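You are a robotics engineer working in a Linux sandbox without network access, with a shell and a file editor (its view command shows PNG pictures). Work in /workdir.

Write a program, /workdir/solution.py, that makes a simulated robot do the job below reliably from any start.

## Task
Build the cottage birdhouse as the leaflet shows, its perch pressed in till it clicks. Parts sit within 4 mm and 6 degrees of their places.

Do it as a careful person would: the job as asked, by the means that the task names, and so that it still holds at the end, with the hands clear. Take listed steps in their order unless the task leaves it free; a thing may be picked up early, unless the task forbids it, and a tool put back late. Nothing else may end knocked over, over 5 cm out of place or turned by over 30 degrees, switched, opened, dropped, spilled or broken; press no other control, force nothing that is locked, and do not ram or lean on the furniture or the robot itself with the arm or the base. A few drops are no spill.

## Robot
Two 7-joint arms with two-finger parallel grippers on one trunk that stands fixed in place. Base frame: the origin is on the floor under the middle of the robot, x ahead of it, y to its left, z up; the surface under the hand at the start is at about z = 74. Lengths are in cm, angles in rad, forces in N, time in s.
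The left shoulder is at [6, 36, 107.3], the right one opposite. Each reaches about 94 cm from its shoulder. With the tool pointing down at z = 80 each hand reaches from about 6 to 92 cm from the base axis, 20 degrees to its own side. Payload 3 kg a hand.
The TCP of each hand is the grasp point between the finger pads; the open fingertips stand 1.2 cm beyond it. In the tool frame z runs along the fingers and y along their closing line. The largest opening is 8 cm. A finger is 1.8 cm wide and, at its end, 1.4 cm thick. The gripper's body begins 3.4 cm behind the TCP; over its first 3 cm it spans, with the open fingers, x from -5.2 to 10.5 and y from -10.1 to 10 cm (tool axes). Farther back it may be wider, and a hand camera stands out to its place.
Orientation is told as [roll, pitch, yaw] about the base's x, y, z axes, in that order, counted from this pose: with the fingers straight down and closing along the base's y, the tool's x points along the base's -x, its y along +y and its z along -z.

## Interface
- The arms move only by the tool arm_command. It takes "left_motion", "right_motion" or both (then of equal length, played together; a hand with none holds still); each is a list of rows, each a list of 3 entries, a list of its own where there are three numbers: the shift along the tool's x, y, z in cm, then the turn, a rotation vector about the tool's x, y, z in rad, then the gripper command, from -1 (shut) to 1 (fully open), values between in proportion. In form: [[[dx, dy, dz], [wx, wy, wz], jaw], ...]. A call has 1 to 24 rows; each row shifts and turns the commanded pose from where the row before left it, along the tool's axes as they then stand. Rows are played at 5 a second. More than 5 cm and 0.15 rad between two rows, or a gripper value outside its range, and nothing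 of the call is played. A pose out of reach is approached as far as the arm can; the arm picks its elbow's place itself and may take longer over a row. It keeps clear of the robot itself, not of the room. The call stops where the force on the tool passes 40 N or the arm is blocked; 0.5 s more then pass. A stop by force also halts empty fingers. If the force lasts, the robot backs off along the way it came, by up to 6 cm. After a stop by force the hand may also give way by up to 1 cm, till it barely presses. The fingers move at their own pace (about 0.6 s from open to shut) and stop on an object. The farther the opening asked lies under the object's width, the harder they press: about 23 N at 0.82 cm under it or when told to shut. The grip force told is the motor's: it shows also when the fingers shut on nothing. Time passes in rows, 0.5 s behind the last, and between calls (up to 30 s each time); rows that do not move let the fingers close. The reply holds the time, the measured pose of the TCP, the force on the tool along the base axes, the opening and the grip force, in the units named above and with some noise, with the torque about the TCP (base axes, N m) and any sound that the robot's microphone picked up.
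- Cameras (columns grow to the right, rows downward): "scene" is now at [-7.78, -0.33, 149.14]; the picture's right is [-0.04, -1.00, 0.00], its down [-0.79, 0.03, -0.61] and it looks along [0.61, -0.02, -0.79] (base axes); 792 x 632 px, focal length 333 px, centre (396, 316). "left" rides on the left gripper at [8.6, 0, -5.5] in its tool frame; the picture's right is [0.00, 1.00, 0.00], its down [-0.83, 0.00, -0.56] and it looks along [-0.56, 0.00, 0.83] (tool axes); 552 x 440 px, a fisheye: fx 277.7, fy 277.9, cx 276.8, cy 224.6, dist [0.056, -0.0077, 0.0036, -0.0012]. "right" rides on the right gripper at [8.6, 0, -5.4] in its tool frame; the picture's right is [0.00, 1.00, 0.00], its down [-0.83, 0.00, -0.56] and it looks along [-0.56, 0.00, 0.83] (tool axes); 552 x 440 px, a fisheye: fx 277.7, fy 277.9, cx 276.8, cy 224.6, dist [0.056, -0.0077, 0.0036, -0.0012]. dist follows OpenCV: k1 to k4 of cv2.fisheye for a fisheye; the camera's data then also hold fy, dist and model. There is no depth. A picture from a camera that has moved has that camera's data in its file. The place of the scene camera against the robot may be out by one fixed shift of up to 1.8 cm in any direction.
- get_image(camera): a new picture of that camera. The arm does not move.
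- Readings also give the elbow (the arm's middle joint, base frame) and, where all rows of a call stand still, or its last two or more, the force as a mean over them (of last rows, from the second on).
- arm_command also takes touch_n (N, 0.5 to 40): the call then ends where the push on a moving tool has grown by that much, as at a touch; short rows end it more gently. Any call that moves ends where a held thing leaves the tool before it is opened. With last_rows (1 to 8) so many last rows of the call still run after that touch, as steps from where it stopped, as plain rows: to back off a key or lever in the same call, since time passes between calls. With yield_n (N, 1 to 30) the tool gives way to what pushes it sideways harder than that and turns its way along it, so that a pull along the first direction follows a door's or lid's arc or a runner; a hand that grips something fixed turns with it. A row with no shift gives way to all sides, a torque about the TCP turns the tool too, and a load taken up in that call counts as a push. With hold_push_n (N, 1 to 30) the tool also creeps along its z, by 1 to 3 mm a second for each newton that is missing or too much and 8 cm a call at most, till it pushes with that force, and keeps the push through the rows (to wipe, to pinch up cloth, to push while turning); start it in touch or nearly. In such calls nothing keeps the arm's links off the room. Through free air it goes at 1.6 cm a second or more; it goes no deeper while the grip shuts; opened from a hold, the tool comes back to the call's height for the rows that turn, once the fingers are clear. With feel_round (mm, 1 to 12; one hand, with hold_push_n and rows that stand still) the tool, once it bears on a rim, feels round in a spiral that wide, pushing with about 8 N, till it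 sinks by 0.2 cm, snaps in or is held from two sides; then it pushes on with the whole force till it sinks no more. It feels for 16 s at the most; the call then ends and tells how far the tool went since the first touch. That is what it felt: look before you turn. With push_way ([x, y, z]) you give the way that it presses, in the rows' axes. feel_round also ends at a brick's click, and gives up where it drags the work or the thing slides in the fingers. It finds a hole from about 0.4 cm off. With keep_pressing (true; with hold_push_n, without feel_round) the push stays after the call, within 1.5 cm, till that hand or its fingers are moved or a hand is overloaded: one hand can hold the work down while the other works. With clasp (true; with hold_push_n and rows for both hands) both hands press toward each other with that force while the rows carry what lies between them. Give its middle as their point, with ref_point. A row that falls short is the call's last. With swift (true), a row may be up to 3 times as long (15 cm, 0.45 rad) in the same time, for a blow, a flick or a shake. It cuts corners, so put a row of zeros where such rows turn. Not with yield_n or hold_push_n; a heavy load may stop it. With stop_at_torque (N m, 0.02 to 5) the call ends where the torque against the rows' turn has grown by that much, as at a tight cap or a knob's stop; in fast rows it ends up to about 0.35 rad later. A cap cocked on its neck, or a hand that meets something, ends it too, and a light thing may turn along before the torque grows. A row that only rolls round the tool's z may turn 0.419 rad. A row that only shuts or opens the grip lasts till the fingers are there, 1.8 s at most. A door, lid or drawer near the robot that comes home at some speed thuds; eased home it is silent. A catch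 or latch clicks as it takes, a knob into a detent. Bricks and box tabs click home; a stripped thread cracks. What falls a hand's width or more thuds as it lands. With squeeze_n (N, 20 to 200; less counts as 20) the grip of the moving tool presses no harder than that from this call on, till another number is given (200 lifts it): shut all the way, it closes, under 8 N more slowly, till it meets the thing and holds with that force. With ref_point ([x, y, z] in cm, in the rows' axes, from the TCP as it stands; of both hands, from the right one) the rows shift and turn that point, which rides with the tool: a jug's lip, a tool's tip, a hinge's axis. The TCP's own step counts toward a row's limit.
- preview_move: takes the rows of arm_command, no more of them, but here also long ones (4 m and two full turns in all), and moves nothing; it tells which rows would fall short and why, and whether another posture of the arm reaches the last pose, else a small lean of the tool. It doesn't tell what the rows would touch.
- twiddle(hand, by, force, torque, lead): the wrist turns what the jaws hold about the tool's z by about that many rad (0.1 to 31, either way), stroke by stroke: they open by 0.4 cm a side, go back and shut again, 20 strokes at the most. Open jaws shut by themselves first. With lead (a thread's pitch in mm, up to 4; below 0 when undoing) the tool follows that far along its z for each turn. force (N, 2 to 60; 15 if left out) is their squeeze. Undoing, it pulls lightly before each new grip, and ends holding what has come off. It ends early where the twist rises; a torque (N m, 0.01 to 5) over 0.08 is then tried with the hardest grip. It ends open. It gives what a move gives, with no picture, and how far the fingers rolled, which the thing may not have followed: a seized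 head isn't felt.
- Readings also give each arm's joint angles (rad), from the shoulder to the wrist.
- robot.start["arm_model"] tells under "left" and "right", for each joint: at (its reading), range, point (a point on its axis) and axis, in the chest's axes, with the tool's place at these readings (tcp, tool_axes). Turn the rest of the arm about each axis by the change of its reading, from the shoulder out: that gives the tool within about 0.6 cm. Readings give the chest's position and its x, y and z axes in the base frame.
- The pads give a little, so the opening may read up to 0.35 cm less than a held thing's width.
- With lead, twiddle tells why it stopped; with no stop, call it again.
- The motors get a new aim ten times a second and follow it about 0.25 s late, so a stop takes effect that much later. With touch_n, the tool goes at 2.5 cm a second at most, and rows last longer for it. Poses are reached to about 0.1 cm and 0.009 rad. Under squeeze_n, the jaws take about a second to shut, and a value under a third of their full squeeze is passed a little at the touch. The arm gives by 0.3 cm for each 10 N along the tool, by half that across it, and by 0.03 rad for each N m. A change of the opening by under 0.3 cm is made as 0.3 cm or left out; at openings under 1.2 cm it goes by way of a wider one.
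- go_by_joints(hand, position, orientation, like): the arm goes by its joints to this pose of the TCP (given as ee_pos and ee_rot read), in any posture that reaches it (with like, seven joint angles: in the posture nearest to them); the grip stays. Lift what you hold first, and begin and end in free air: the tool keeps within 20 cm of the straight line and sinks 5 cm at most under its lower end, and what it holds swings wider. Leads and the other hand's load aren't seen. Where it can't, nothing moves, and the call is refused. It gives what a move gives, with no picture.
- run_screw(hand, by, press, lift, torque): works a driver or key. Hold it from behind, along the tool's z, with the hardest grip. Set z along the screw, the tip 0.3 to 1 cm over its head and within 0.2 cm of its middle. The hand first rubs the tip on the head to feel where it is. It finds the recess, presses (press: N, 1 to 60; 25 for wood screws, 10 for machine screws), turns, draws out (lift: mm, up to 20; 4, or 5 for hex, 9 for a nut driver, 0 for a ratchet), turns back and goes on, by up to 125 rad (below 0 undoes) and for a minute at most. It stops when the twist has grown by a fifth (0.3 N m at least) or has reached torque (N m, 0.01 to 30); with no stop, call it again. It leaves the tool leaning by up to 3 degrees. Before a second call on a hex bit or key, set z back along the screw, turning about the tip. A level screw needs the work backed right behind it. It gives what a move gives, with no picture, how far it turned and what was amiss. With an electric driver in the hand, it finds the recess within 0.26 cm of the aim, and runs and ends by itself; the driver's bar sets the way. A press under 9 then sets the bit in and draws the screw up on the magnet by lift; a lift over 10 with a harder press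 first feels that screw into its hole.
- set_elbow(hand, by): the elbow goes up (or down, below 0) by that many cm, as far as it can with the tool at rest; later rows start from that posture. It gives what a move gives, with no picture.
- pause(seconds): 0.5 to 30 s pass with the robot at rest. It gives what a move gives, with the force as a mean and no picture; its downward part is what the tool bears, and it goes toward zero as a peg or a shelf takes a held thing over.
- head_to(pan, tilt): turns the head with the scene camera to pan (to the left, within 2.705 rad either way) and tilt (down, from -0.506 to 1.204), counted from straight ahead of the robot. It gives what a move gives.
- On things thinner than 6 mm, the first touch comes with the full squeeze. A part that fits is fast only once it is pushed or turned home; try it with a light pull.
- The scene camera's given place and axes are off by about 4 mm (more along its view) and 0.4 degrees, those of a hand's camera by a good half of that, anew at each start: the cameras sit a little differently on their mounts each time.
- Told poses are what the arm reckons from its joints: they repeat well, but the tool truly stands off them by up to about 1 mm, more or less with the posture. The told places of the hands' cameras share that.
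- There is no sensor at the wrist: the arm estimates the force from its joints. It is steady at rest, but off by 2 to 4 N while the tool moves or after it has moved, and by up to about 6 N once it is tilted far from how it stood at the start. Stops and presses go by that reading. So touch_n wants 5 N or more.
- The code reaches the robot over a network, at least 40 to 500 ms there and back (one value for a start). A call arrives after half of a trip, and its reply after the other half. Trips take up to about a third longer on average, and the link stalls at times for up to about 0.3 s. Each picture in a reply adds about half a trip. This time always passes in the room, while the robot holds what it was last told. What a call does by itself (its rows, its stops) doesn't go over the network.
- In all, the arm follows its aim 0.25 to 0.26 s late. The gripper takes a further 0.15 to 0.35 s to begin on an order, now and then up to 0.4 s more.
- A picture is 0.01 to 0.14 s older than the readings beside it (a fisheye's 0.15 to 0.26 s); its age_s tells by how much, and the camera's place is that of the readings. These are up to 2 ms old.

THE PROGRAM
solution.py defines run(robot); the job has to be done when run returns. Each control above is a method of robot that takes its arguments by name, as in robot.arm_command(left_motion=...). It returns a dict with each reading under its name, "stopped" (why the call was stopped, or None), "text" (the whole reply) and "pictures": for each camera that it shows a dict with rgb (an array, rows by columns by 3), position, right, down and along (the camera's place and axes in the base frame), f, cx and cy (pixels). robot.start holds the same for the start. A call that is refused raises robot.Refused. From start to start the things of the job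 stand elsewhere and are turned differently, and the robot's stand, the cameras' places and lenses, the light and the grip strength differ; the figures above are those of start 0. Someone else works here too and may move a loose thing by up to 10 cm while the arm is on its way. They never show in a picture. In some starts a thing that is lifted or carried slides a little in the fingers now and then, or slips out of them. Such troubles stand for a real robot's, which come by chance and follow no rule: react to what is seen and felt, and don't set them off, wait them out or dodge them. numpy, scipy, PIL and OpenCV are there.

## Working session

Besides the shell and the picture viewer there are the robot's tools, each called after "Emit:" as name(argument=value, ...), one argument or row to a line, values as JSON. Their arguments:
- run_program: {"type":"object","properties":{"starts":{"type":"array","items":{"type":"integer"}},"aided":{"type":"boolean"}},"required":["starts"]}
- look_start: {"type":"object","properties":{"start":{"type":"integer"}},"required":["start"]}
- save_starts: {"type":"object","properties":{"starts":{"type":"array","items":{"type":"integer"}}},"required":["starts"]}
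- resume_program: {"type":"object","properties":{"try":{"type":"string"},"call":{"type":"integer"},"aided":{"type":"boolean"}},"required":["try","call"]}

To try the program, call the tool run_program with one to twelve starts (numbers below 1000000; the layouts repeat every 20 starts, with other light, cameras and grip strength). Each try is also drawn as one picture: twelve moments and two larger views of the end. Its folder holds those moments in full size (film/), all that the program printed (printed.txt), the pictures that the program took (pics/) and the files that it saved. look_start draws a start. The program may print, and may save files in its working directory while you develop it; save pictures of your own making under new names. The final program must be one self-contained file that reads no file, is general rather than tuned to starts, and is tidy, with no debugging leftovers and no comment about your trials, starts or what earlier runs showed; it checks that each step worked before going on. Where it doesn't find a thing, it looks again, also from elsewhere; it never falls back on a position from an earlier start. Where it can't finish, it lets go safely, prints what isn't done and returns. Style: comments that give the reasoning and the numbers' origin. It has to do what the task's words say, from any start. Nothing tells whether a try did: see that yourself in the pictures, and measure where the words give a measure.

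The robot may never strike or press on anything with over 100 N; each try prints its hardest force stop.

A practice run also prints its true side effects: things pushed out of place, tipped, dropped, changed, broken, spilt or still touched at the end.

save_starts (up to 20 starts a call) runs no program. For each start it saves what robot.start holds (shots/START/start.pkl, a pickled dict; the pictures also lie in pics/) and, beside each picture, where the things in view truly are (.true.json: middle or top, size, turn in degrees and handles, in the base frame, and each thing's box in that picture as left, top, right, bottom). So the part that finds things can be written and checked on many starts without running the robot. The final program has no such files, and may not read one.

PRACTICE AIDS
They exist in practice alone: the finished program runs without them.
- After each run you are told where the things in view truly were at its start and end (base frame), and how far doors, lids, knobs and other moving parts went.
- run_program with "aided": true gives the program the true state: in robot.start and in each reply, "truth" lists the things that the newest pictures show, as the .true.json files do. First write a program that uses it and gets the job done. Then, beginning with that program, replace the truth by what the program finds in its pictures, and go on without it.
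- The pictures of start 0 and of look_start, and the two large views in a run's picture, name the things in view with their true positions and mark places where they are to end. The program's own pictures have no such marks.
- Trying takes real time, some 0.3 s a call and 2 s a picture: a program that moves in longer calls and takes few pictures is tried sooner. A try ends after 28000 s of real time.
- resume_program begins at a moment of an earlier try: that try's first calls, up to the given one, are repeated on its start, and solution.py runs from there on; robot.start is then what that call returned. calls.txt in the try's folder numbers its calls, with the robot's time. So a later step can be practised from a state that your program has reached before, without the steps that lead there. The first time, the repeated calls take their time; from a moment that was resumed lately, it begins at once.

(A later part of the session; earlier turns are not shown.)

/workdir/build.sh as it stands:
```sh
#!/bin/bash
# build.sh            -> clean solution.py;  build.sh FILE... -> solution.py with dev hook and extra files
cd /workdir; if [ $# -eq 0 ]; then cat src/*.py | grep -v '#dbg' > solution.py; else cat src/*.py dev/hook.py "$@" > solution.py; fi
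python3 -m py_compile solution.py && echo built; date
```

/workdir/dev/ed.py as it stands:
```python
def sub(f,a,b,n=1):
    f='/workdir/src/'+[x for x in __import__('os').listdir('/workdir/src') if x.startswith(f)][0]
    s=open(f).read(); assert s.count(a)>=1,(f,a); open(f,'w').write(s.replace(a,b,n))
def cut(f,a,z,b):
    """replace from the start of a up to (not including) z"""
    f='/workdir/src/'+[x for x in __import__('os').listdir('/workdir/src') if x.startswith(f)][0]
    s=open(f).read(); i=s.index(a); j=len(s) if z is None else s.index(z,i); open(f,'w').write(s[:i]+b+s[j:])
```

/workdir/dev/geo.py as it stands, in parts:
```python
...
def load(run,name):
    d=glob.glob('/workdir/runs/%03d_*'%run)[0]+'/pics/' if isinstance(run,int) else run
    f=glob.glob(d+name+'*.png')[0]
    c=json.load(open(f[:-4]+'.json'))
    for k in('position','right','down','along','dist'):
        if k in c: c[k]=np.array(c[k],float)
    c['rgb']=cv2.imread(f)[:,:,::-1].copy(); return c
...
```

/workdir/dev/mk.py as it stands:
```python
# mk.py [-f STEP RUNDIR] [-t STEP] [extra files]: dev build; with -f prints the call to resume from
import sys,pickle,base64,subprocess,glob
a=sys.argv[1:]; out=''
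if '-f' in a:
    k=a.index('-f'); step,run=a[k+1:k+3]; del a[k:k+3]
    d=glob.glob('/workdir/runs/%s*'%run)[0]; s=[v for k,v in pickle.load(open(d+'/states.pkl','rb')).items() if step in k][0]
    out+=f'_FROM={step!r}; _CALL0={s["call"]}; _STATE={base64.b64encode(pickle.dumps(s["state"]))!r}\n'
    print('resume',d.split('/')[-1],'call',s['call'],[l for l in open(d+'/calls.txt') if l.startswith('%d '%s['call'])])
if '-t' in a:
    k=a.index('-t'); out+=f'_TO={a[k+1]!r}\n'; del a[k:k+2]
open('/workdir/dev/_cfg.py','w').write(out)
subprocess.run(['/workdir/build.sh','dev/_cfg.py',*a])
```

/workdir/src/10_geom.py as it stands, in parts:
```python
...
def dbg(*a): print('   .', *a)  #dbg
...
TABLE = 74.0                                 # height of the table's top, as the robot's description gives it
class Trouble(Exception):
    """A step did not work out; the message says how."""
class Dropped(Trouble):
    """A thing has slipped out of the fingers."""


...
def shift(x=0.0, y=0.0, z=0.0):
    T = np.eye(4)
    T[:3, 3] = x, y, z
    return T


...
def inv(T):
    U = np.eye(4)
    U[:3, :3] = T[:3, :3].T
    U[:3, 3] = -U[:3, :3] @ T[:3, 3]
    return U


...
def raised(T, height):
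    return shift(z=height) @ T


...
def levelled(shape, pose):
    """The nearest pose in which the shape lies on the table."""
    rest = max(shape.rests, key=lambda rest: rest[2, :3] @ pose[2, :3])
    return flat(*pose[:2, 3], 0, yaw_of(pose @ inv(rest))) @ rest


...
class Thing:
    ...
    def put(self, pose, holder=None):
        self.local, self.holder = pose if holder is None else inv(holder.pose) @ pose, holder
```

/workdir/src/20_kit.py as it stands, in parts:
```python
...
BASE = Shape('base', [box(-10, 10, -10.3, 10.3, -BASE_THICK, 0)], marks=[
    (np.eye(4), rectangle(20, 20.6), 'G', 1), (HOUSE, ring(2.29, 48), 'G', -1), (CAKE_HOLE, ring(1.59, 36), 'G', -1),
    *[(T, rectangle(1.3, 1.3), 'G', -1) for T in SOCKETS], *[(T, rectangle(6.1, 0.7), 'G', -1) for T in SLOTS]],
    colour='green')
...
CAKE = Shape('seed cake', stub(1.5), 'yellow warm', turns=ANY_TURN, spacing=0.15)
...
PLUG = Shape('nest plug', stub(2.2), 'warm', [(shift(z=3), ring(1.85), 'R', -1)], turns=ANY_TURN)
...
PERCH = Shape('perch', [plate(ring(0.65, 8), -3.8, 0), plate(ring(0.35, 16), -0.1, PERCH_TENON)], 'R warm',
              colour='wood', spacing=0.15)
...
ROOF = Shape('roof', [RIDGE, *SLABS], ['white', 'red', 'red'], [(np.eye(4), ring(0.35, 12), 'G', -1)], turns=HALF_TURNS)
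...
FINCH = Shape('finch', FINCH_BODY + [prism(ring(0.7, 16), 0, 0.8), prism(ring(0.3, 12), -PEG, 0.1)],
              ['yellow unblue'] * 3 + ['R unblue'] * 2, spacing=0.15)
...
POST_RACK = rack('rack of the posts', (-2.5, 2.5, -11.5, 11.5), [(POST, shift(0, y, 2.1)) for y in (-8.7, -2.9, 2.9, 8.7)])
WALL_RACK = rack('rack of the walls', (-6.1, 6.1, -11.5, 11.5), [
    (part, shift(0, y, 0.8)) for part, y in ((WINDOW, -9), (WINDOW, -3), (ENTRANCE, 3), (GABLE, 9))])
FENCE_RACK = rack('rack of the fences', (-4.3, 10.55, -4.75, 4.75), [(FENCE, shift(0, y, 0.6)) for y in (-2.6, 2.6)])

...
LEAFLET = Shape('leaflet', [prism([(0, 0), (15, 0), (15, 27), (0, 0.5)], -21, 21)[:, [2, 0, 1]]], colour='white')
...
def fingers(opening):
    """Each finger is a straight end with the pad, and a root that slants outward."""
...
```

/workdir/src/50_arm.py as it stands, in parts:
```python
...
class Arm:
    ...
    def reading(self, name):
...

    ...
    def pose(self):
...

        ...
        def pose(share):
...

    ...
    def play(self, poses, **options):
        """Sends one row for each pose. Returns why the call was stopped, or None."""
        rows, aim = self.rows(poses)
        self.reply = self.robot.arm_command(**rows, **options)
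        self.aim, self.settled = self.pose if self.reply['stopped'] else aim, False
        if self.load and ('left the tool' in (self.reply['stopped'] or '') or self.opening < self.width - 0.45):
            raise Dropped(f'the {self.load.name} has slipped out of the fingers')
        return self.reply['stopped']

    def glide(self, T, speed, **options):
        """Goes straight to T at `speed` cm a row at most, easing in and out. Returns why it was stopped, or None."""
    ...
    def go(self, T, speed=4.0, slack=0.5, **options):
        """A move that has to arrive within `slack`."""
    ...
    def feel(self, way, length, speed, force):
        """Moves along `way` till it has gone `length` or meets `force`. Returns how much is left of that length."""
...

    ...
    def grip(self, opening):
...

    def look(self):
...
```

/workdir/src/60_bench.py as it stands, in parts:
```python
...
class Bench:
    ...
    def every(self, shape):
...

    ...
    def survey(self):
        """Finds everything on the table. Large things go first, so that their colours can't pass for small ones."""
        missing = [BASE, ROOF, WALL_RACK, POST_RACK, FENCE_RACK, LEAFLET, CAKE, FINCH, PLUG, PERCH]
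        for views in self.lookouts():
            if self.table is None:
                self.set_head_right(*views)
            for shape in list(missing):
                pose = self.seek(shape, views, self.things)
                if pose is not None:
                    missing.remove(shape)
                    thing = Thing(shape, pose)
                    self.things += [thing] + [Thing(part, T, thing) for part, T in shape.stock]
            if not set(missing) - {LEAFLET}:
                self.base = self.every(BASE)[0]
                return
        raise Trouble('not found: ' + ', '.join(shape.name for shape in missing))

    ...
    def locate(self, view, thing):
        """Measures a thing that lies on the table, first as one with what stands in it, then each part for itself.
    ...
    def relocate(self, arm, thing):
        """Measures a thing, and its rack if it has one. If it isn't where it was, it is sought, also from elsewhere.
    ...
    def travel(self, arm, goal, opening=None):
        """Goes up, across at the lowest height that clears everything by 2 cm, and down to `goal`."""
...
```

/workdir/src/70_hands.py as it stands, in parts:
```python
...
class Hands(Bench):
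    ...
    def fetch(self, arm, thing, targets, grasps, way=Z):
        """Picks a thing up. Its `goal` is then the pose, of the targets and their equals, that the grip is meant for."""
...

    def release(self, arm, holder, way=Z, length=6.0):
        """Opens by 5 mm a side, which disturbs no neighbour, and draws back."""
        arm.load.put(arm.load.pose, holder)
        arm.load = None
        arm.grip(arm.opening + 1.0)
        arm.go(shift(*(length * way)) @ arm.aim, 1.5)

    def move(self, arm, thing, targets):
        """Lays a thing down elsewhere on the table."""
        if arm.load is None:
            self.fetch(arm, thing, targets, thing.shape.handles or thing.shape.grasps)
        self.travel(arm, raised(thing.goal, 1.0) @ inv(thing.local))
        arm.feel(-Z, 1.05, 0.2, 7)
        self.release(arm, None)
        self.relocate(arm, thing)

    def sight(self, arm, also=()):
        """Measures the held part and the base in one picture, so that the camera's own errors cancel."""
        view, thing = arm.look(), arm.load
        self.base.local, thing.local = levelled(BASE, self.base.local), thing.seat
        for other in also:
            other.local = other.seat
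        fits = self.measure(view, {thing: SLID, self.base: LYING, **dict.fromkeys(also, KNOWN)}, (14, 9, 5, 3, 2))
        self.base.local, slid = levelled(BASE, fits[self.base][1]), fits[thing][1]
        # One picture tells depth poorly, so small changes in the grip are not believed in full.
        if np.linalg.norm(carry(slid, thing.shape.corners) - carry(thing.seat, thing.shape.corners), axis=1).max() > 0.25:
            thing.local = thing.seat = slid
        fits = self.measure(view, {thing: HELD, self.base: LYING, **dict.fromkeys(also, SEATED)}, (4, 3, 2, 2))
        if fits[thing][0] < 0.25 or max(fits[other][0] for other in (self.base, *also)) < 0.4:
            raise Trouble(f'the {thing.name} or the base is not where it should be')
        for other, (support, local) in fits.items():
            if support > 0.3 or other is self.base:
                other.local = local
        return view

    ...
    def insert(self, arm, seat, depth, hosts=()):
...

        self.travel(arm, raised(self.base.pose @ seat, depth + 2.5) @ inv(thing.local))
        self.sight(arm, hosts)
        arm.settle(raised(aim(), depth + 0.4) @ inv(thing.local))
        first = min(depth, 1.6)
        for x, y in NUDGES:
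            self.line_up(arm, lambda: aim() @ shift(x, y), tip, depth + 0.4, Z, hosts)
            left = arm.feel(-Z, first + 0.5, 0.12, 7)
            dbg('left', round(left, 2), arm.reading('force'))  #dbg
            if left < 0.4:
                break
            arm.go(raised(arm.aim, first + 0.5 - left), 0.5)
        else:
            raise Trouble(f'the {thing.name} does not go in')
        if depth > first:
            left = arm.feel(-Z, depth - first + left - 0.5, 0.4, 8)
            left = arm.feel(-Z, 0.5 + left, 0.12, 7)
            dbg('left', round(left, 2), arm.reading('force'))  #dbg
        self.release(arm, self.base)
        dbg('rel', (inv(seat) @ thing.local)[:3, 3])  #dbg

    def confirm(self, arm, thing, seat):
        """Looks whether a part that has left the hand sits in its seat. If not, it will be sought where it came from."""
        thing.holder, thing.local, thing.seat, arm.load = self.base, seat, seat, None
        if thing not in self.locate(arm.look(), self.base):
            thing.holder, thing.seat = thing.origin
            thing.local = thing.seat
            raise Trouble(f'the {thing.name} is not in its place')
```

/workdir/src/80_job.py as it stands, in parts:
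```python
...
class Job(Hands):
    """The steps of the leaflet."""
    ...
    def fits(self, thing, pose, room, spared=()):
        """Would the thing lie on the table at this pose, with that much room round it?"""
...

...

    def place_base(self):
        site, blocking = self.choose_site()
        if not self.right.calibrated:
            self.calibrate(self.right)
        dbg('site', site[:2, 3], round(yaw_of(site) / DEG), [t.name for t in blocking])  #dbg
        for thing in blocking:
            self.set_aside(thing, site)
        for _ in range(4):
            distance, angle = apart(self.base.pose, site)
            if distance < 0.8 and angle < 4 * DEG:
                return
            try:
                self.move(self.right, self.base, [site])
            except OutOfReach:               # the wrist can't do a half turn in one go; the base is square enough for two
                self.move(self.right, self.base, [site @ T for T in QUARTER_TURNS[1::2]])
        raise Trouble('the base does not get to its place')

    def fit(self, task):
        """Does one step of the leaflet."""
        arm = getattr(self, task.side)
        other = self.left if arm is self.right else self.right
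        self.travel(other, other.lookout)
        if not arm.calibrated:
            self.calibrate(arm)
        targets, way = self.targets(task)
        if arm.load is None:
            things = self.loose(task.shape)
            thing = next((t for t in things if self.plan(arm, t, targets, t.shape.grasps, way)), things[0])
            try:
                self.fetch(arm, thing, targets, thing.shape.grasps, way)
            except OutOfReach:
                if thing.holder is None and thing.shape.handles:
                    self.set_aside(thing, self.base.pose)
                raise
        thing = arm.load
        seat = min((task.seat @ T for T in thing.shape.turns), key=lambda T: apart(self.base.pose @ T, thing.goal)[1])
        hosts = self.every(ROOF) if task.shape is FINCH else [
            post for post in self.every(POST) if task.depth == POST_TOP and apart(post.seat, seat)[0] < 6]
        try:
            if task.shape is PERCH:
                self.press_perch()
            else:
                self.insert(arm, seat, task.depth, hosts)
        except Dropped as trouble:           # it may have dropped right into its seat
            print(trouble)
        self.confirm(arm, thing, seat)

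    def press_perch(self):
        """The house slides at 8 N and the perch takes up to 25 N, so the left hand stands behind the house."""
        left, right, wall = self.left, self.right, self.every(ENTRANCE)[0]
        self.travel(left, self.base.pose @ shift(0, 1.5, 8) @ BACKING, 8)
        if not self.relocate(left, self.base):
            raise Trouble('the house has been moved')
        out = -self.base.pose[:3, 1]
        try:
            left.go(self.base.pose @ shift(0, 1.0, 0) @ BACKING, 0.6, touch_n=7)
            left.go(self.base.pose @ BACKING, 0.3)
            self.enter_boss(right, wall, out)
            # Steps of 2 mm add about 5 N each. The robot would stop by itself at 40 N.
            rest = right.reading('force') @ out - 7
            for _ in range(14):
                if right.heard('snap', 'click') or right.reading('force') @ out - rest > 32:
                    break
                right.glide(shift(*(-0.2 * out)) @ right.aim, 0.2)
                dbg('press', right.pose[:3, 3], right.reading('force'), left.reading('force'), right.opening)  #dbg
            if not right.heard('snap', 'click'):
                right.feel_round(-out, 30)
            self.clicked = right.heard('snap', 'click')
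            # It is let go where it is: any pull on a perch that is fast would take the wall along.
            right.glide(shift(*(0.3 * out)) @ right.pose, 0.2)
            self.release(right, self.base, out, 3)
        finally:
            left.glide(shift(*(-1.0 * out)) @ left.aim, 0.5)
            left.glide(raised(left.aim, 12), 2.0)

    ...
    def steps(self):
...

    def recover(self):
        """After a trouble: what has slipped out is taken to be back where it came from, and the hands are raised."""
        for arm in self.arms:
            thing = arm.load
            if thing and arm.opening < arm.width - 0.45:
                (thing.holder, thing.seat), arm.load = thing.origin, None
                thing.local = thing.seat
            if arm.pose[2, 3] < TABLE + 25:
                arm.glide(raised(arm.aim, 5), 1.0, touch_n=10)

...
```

```bash
cd /workdir; cat > /tmp/e.py <<'EOF'
exec(open('/workdir/dev/ed.py').read())
sub('20','(-4.3, 10.55, -4.75, 4.75)','(-4.15, 10.7, -4.75, 4.75)')
sub('50','''            raise Dropped(f'the {self.load.name} has slipped out of the fingers')
''','''            thing, self.load = self.load, None
            thing.put(thing.pose)
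            raise Dropped(thing, self)
''')
sub('10','''    """A thing has slipped out of the fingers."""
''','''    """A thing has slipped out of an arm's fingers."""

    def __init__(self, thing, arm):
        super().__init__(f'the {thing.name} has slipped out of the fingers')
        self.thing, self.arm = thing, arm
''')
sub('60','''        missing = [BASE, ROOF, WALL_RACK, POST_RACK, FENCE_RACK, LEAFLET, CAKE, FINCH, PLUG, PERCH]
''','''        missing = [shape for shape in (BASE, ROOF, WALL_RACK, POST_RACK, FENCE_RACK, LEAFLET, CAKE, FINCH, PLUG, PERCH)
                   if not self.every(shape)]
''')
cut('70','    def release(','    def move(','''    def release(self, arm, holder, way=Z, length=6.0):
        """Opens by 5 mm a side, which disturbs no neighbour, and draws back."""
        if arm.load:
            arm.load.put(arm.load.pose, holder)
            arm.load = None
        arm.grip(arm.width + 1.0)
        arm.go(shift(*(length * way)) @ arm.aim, 1.5)

''')
sub('70','''        if arm.load is None:
            self.fetch(arm, thing, targets, thing.shape.handles or thing.shape.grasps)
        self.travel(arm, raised(thing.goal, 1.0) @ inv(thing.local))
        arm.feel(-Z, 1.05, 0.2, 7)
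        self.release(arm, None)
        self.relocate(arm, thing)
''','''        self.fetch(arm, thing, targets, thing.shape.handles or thing.shape.grasps)
        self.lay_down(arm, thing.goal)
        self.relocate(arm, thing)

    def lay_down(self, arm, pose, holder=None):
        """Lowers the held thing to a pose on the table, or in its rack, and lets go of it there."""
        height = 2.5 if holder else 1.0
        self.travel(arm, raised(pose, height) @ inv(arm.load.local))
        arm.feel(-Z, height + 0.05, 0.2, 7)
        self.release(arm, holder)

    def put_back(self, arm):
        holder, local = arm.load.origin
        arm.load.seat = local
        self.lay_down(arm, holder.pose @ local if holder else local, holder)
''')
sub('70','''        if fits[thing][0] < 0.25 or max(fits[other][0] for other in (self.base, *also)) < 0.4:
            raise Trouble(f'the {thing.name} or the base is not where it should be')
''','''        if max(fits[other][0] for other in (self.base, *also)) < 0.4:
            self.relocate(arm, self.base)
            raise Trouble('the base was not where it should be')
        if fits[thing][0] < 0.25:
            raise Trouble(f'the {thing.name} does not sit in the fingers as it should')
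''')
sub('70','''            dbg('left', round(left, 2), arm.reading('force'))  #dbg
        self.release(arm, self.base)
''','''            dbg('left', round(left, 2), arm.reading('force'))  #dbg
            if left > 0.4:
                raise Trouble(f'the {thing.name} sticks {left:.1f} cm above its seat')
        self.release(arm, self.base)
''')
cut('70','    def confirm(',None,'''    def in_seat(self, arm, thing, seat):
        """Looks, also from farther up, whether a part that has left the hand sits in its seat."""
        before = thing.holder, thing.local, thing.seat
        thing.holder, thing.local, thing.seat = self.base, seat, seat
        for height in (0, 5):
            arm.go(raised(arm.aim, height), 2.0, slack=1.5)
            if thing in self.locate(arm.look(), self.base):
                return True
        thing.holder, thing.local, thing.seat = before
        return False

    def search_for(self, arm, thing):
        """Finds a thing that has got away. It is first looked for where it came from, if that is right below it."""
        holder, local = thing.origin
        thing.put(levelled(thing.shape, thing.pose))
        if holder and np.linalg.norm((holder.pose @ local - thing.pose)[:2, 3]) < 2:
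            thing.holder, thing.local, thing.seat = holder, local, local
        self.relocate(arm, thing)
''')
sub('80','''    def place_base(self):
        site, blocking''','''    def place_base(self):
        if self.right.load:
            self.put_back(self.right)
        self.travel(self.right, self.right.lookout)
        site, blocking''')
cut('80','''        except Dropped as trouble:           # it may''','    def press_perch','''        except Dropped as trouble:           # it may have dropped right into its seat
            print(trouble)
            self.release(arm, None, way, 3)
        if not self.in_seat(arm, thing, seat):
            self.search_for(arm, thing)
            raise Trouble(f'the {thing.name} was not in its place')

''')
cut('80','    def recover(',None,'''    def recover(self, trouble):
        """Gets the hands off whatever they may touch, and finds what has slipped out of them."""
        for arm in self.arms:
            if arm.pose[2, 3] < TABLE + 25:
                arm.glide(raised(arm.aim, 6), 1.0, touch_n=10)
        if isinstance(trouble, Dropped):
            trouble.arm.grip(8)
            self.search_for(trouble.arm, trouble.thing)

    def attempt(self, name, action, tries=5):
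        """Tries a step till it has worked. Tells whether it has."""
        trouble = None
        for _ in range(tries):
            try:
                if trouble:
                    self.recover(trouble)
                action()
                return True
            except (Trouble, self.robot.Refused) as error:
                print(f'{name}: {error}')
                trouble = error
        return False

    def retire(self, arm):
        """Takes a hand out of the way; what it still holds goes back to where it came from."""
        if arm.load:
            self.put_back(arm)
        self.travel(arm, arm.lookout)

    def work(self, steps):
        """Each step builds on those before it, so the work ends at the first that can't be done."""
        undone = [name for name, _ in itertools.dropwhile(lambda step: self.attempt(*step), steps)]
        for arm in self.arms:
            self.attempt(f'{arm.side} hand', functools.partial(self.retire, arm), 3)
        if not self.clicked and 'perch' not in undone:
            undone.append('the click of the perch')
        print('Not done: ' + ', '.join(undone) if undone else 'The birdhouse is built.')


def run(robot):
    job = Job(robot)
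    job.work(job.steps())
''')
EOF
python3 /tmp/e.py; python3 dev/mk.py; python3 - <<'EOF'
import pickle
s=pickle.load(open('/workdir/shots/0/start.pkl','rb'))
print([k for k in s if k!='pictures'])
EOF
```

```text
built
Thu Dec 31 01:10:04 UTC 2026
['stopped', 'text', 'clock', 'left_ee_pos', 'left_ee_rot', 'left_force', 'left_wrist_torque', 'left_grip_width', 'left_grip_force', 'left_joint angles', 'left_elbow', 'right_ee_pos', 'right_ee_rot', 'right_force', 'right_wrist_torque', 'right_grip_width', 'right_grip_force', 'right_joint angles', 'right_elbow', 'chest position', 'chest axes', 'head pan, tilt', 'arm_model']
```

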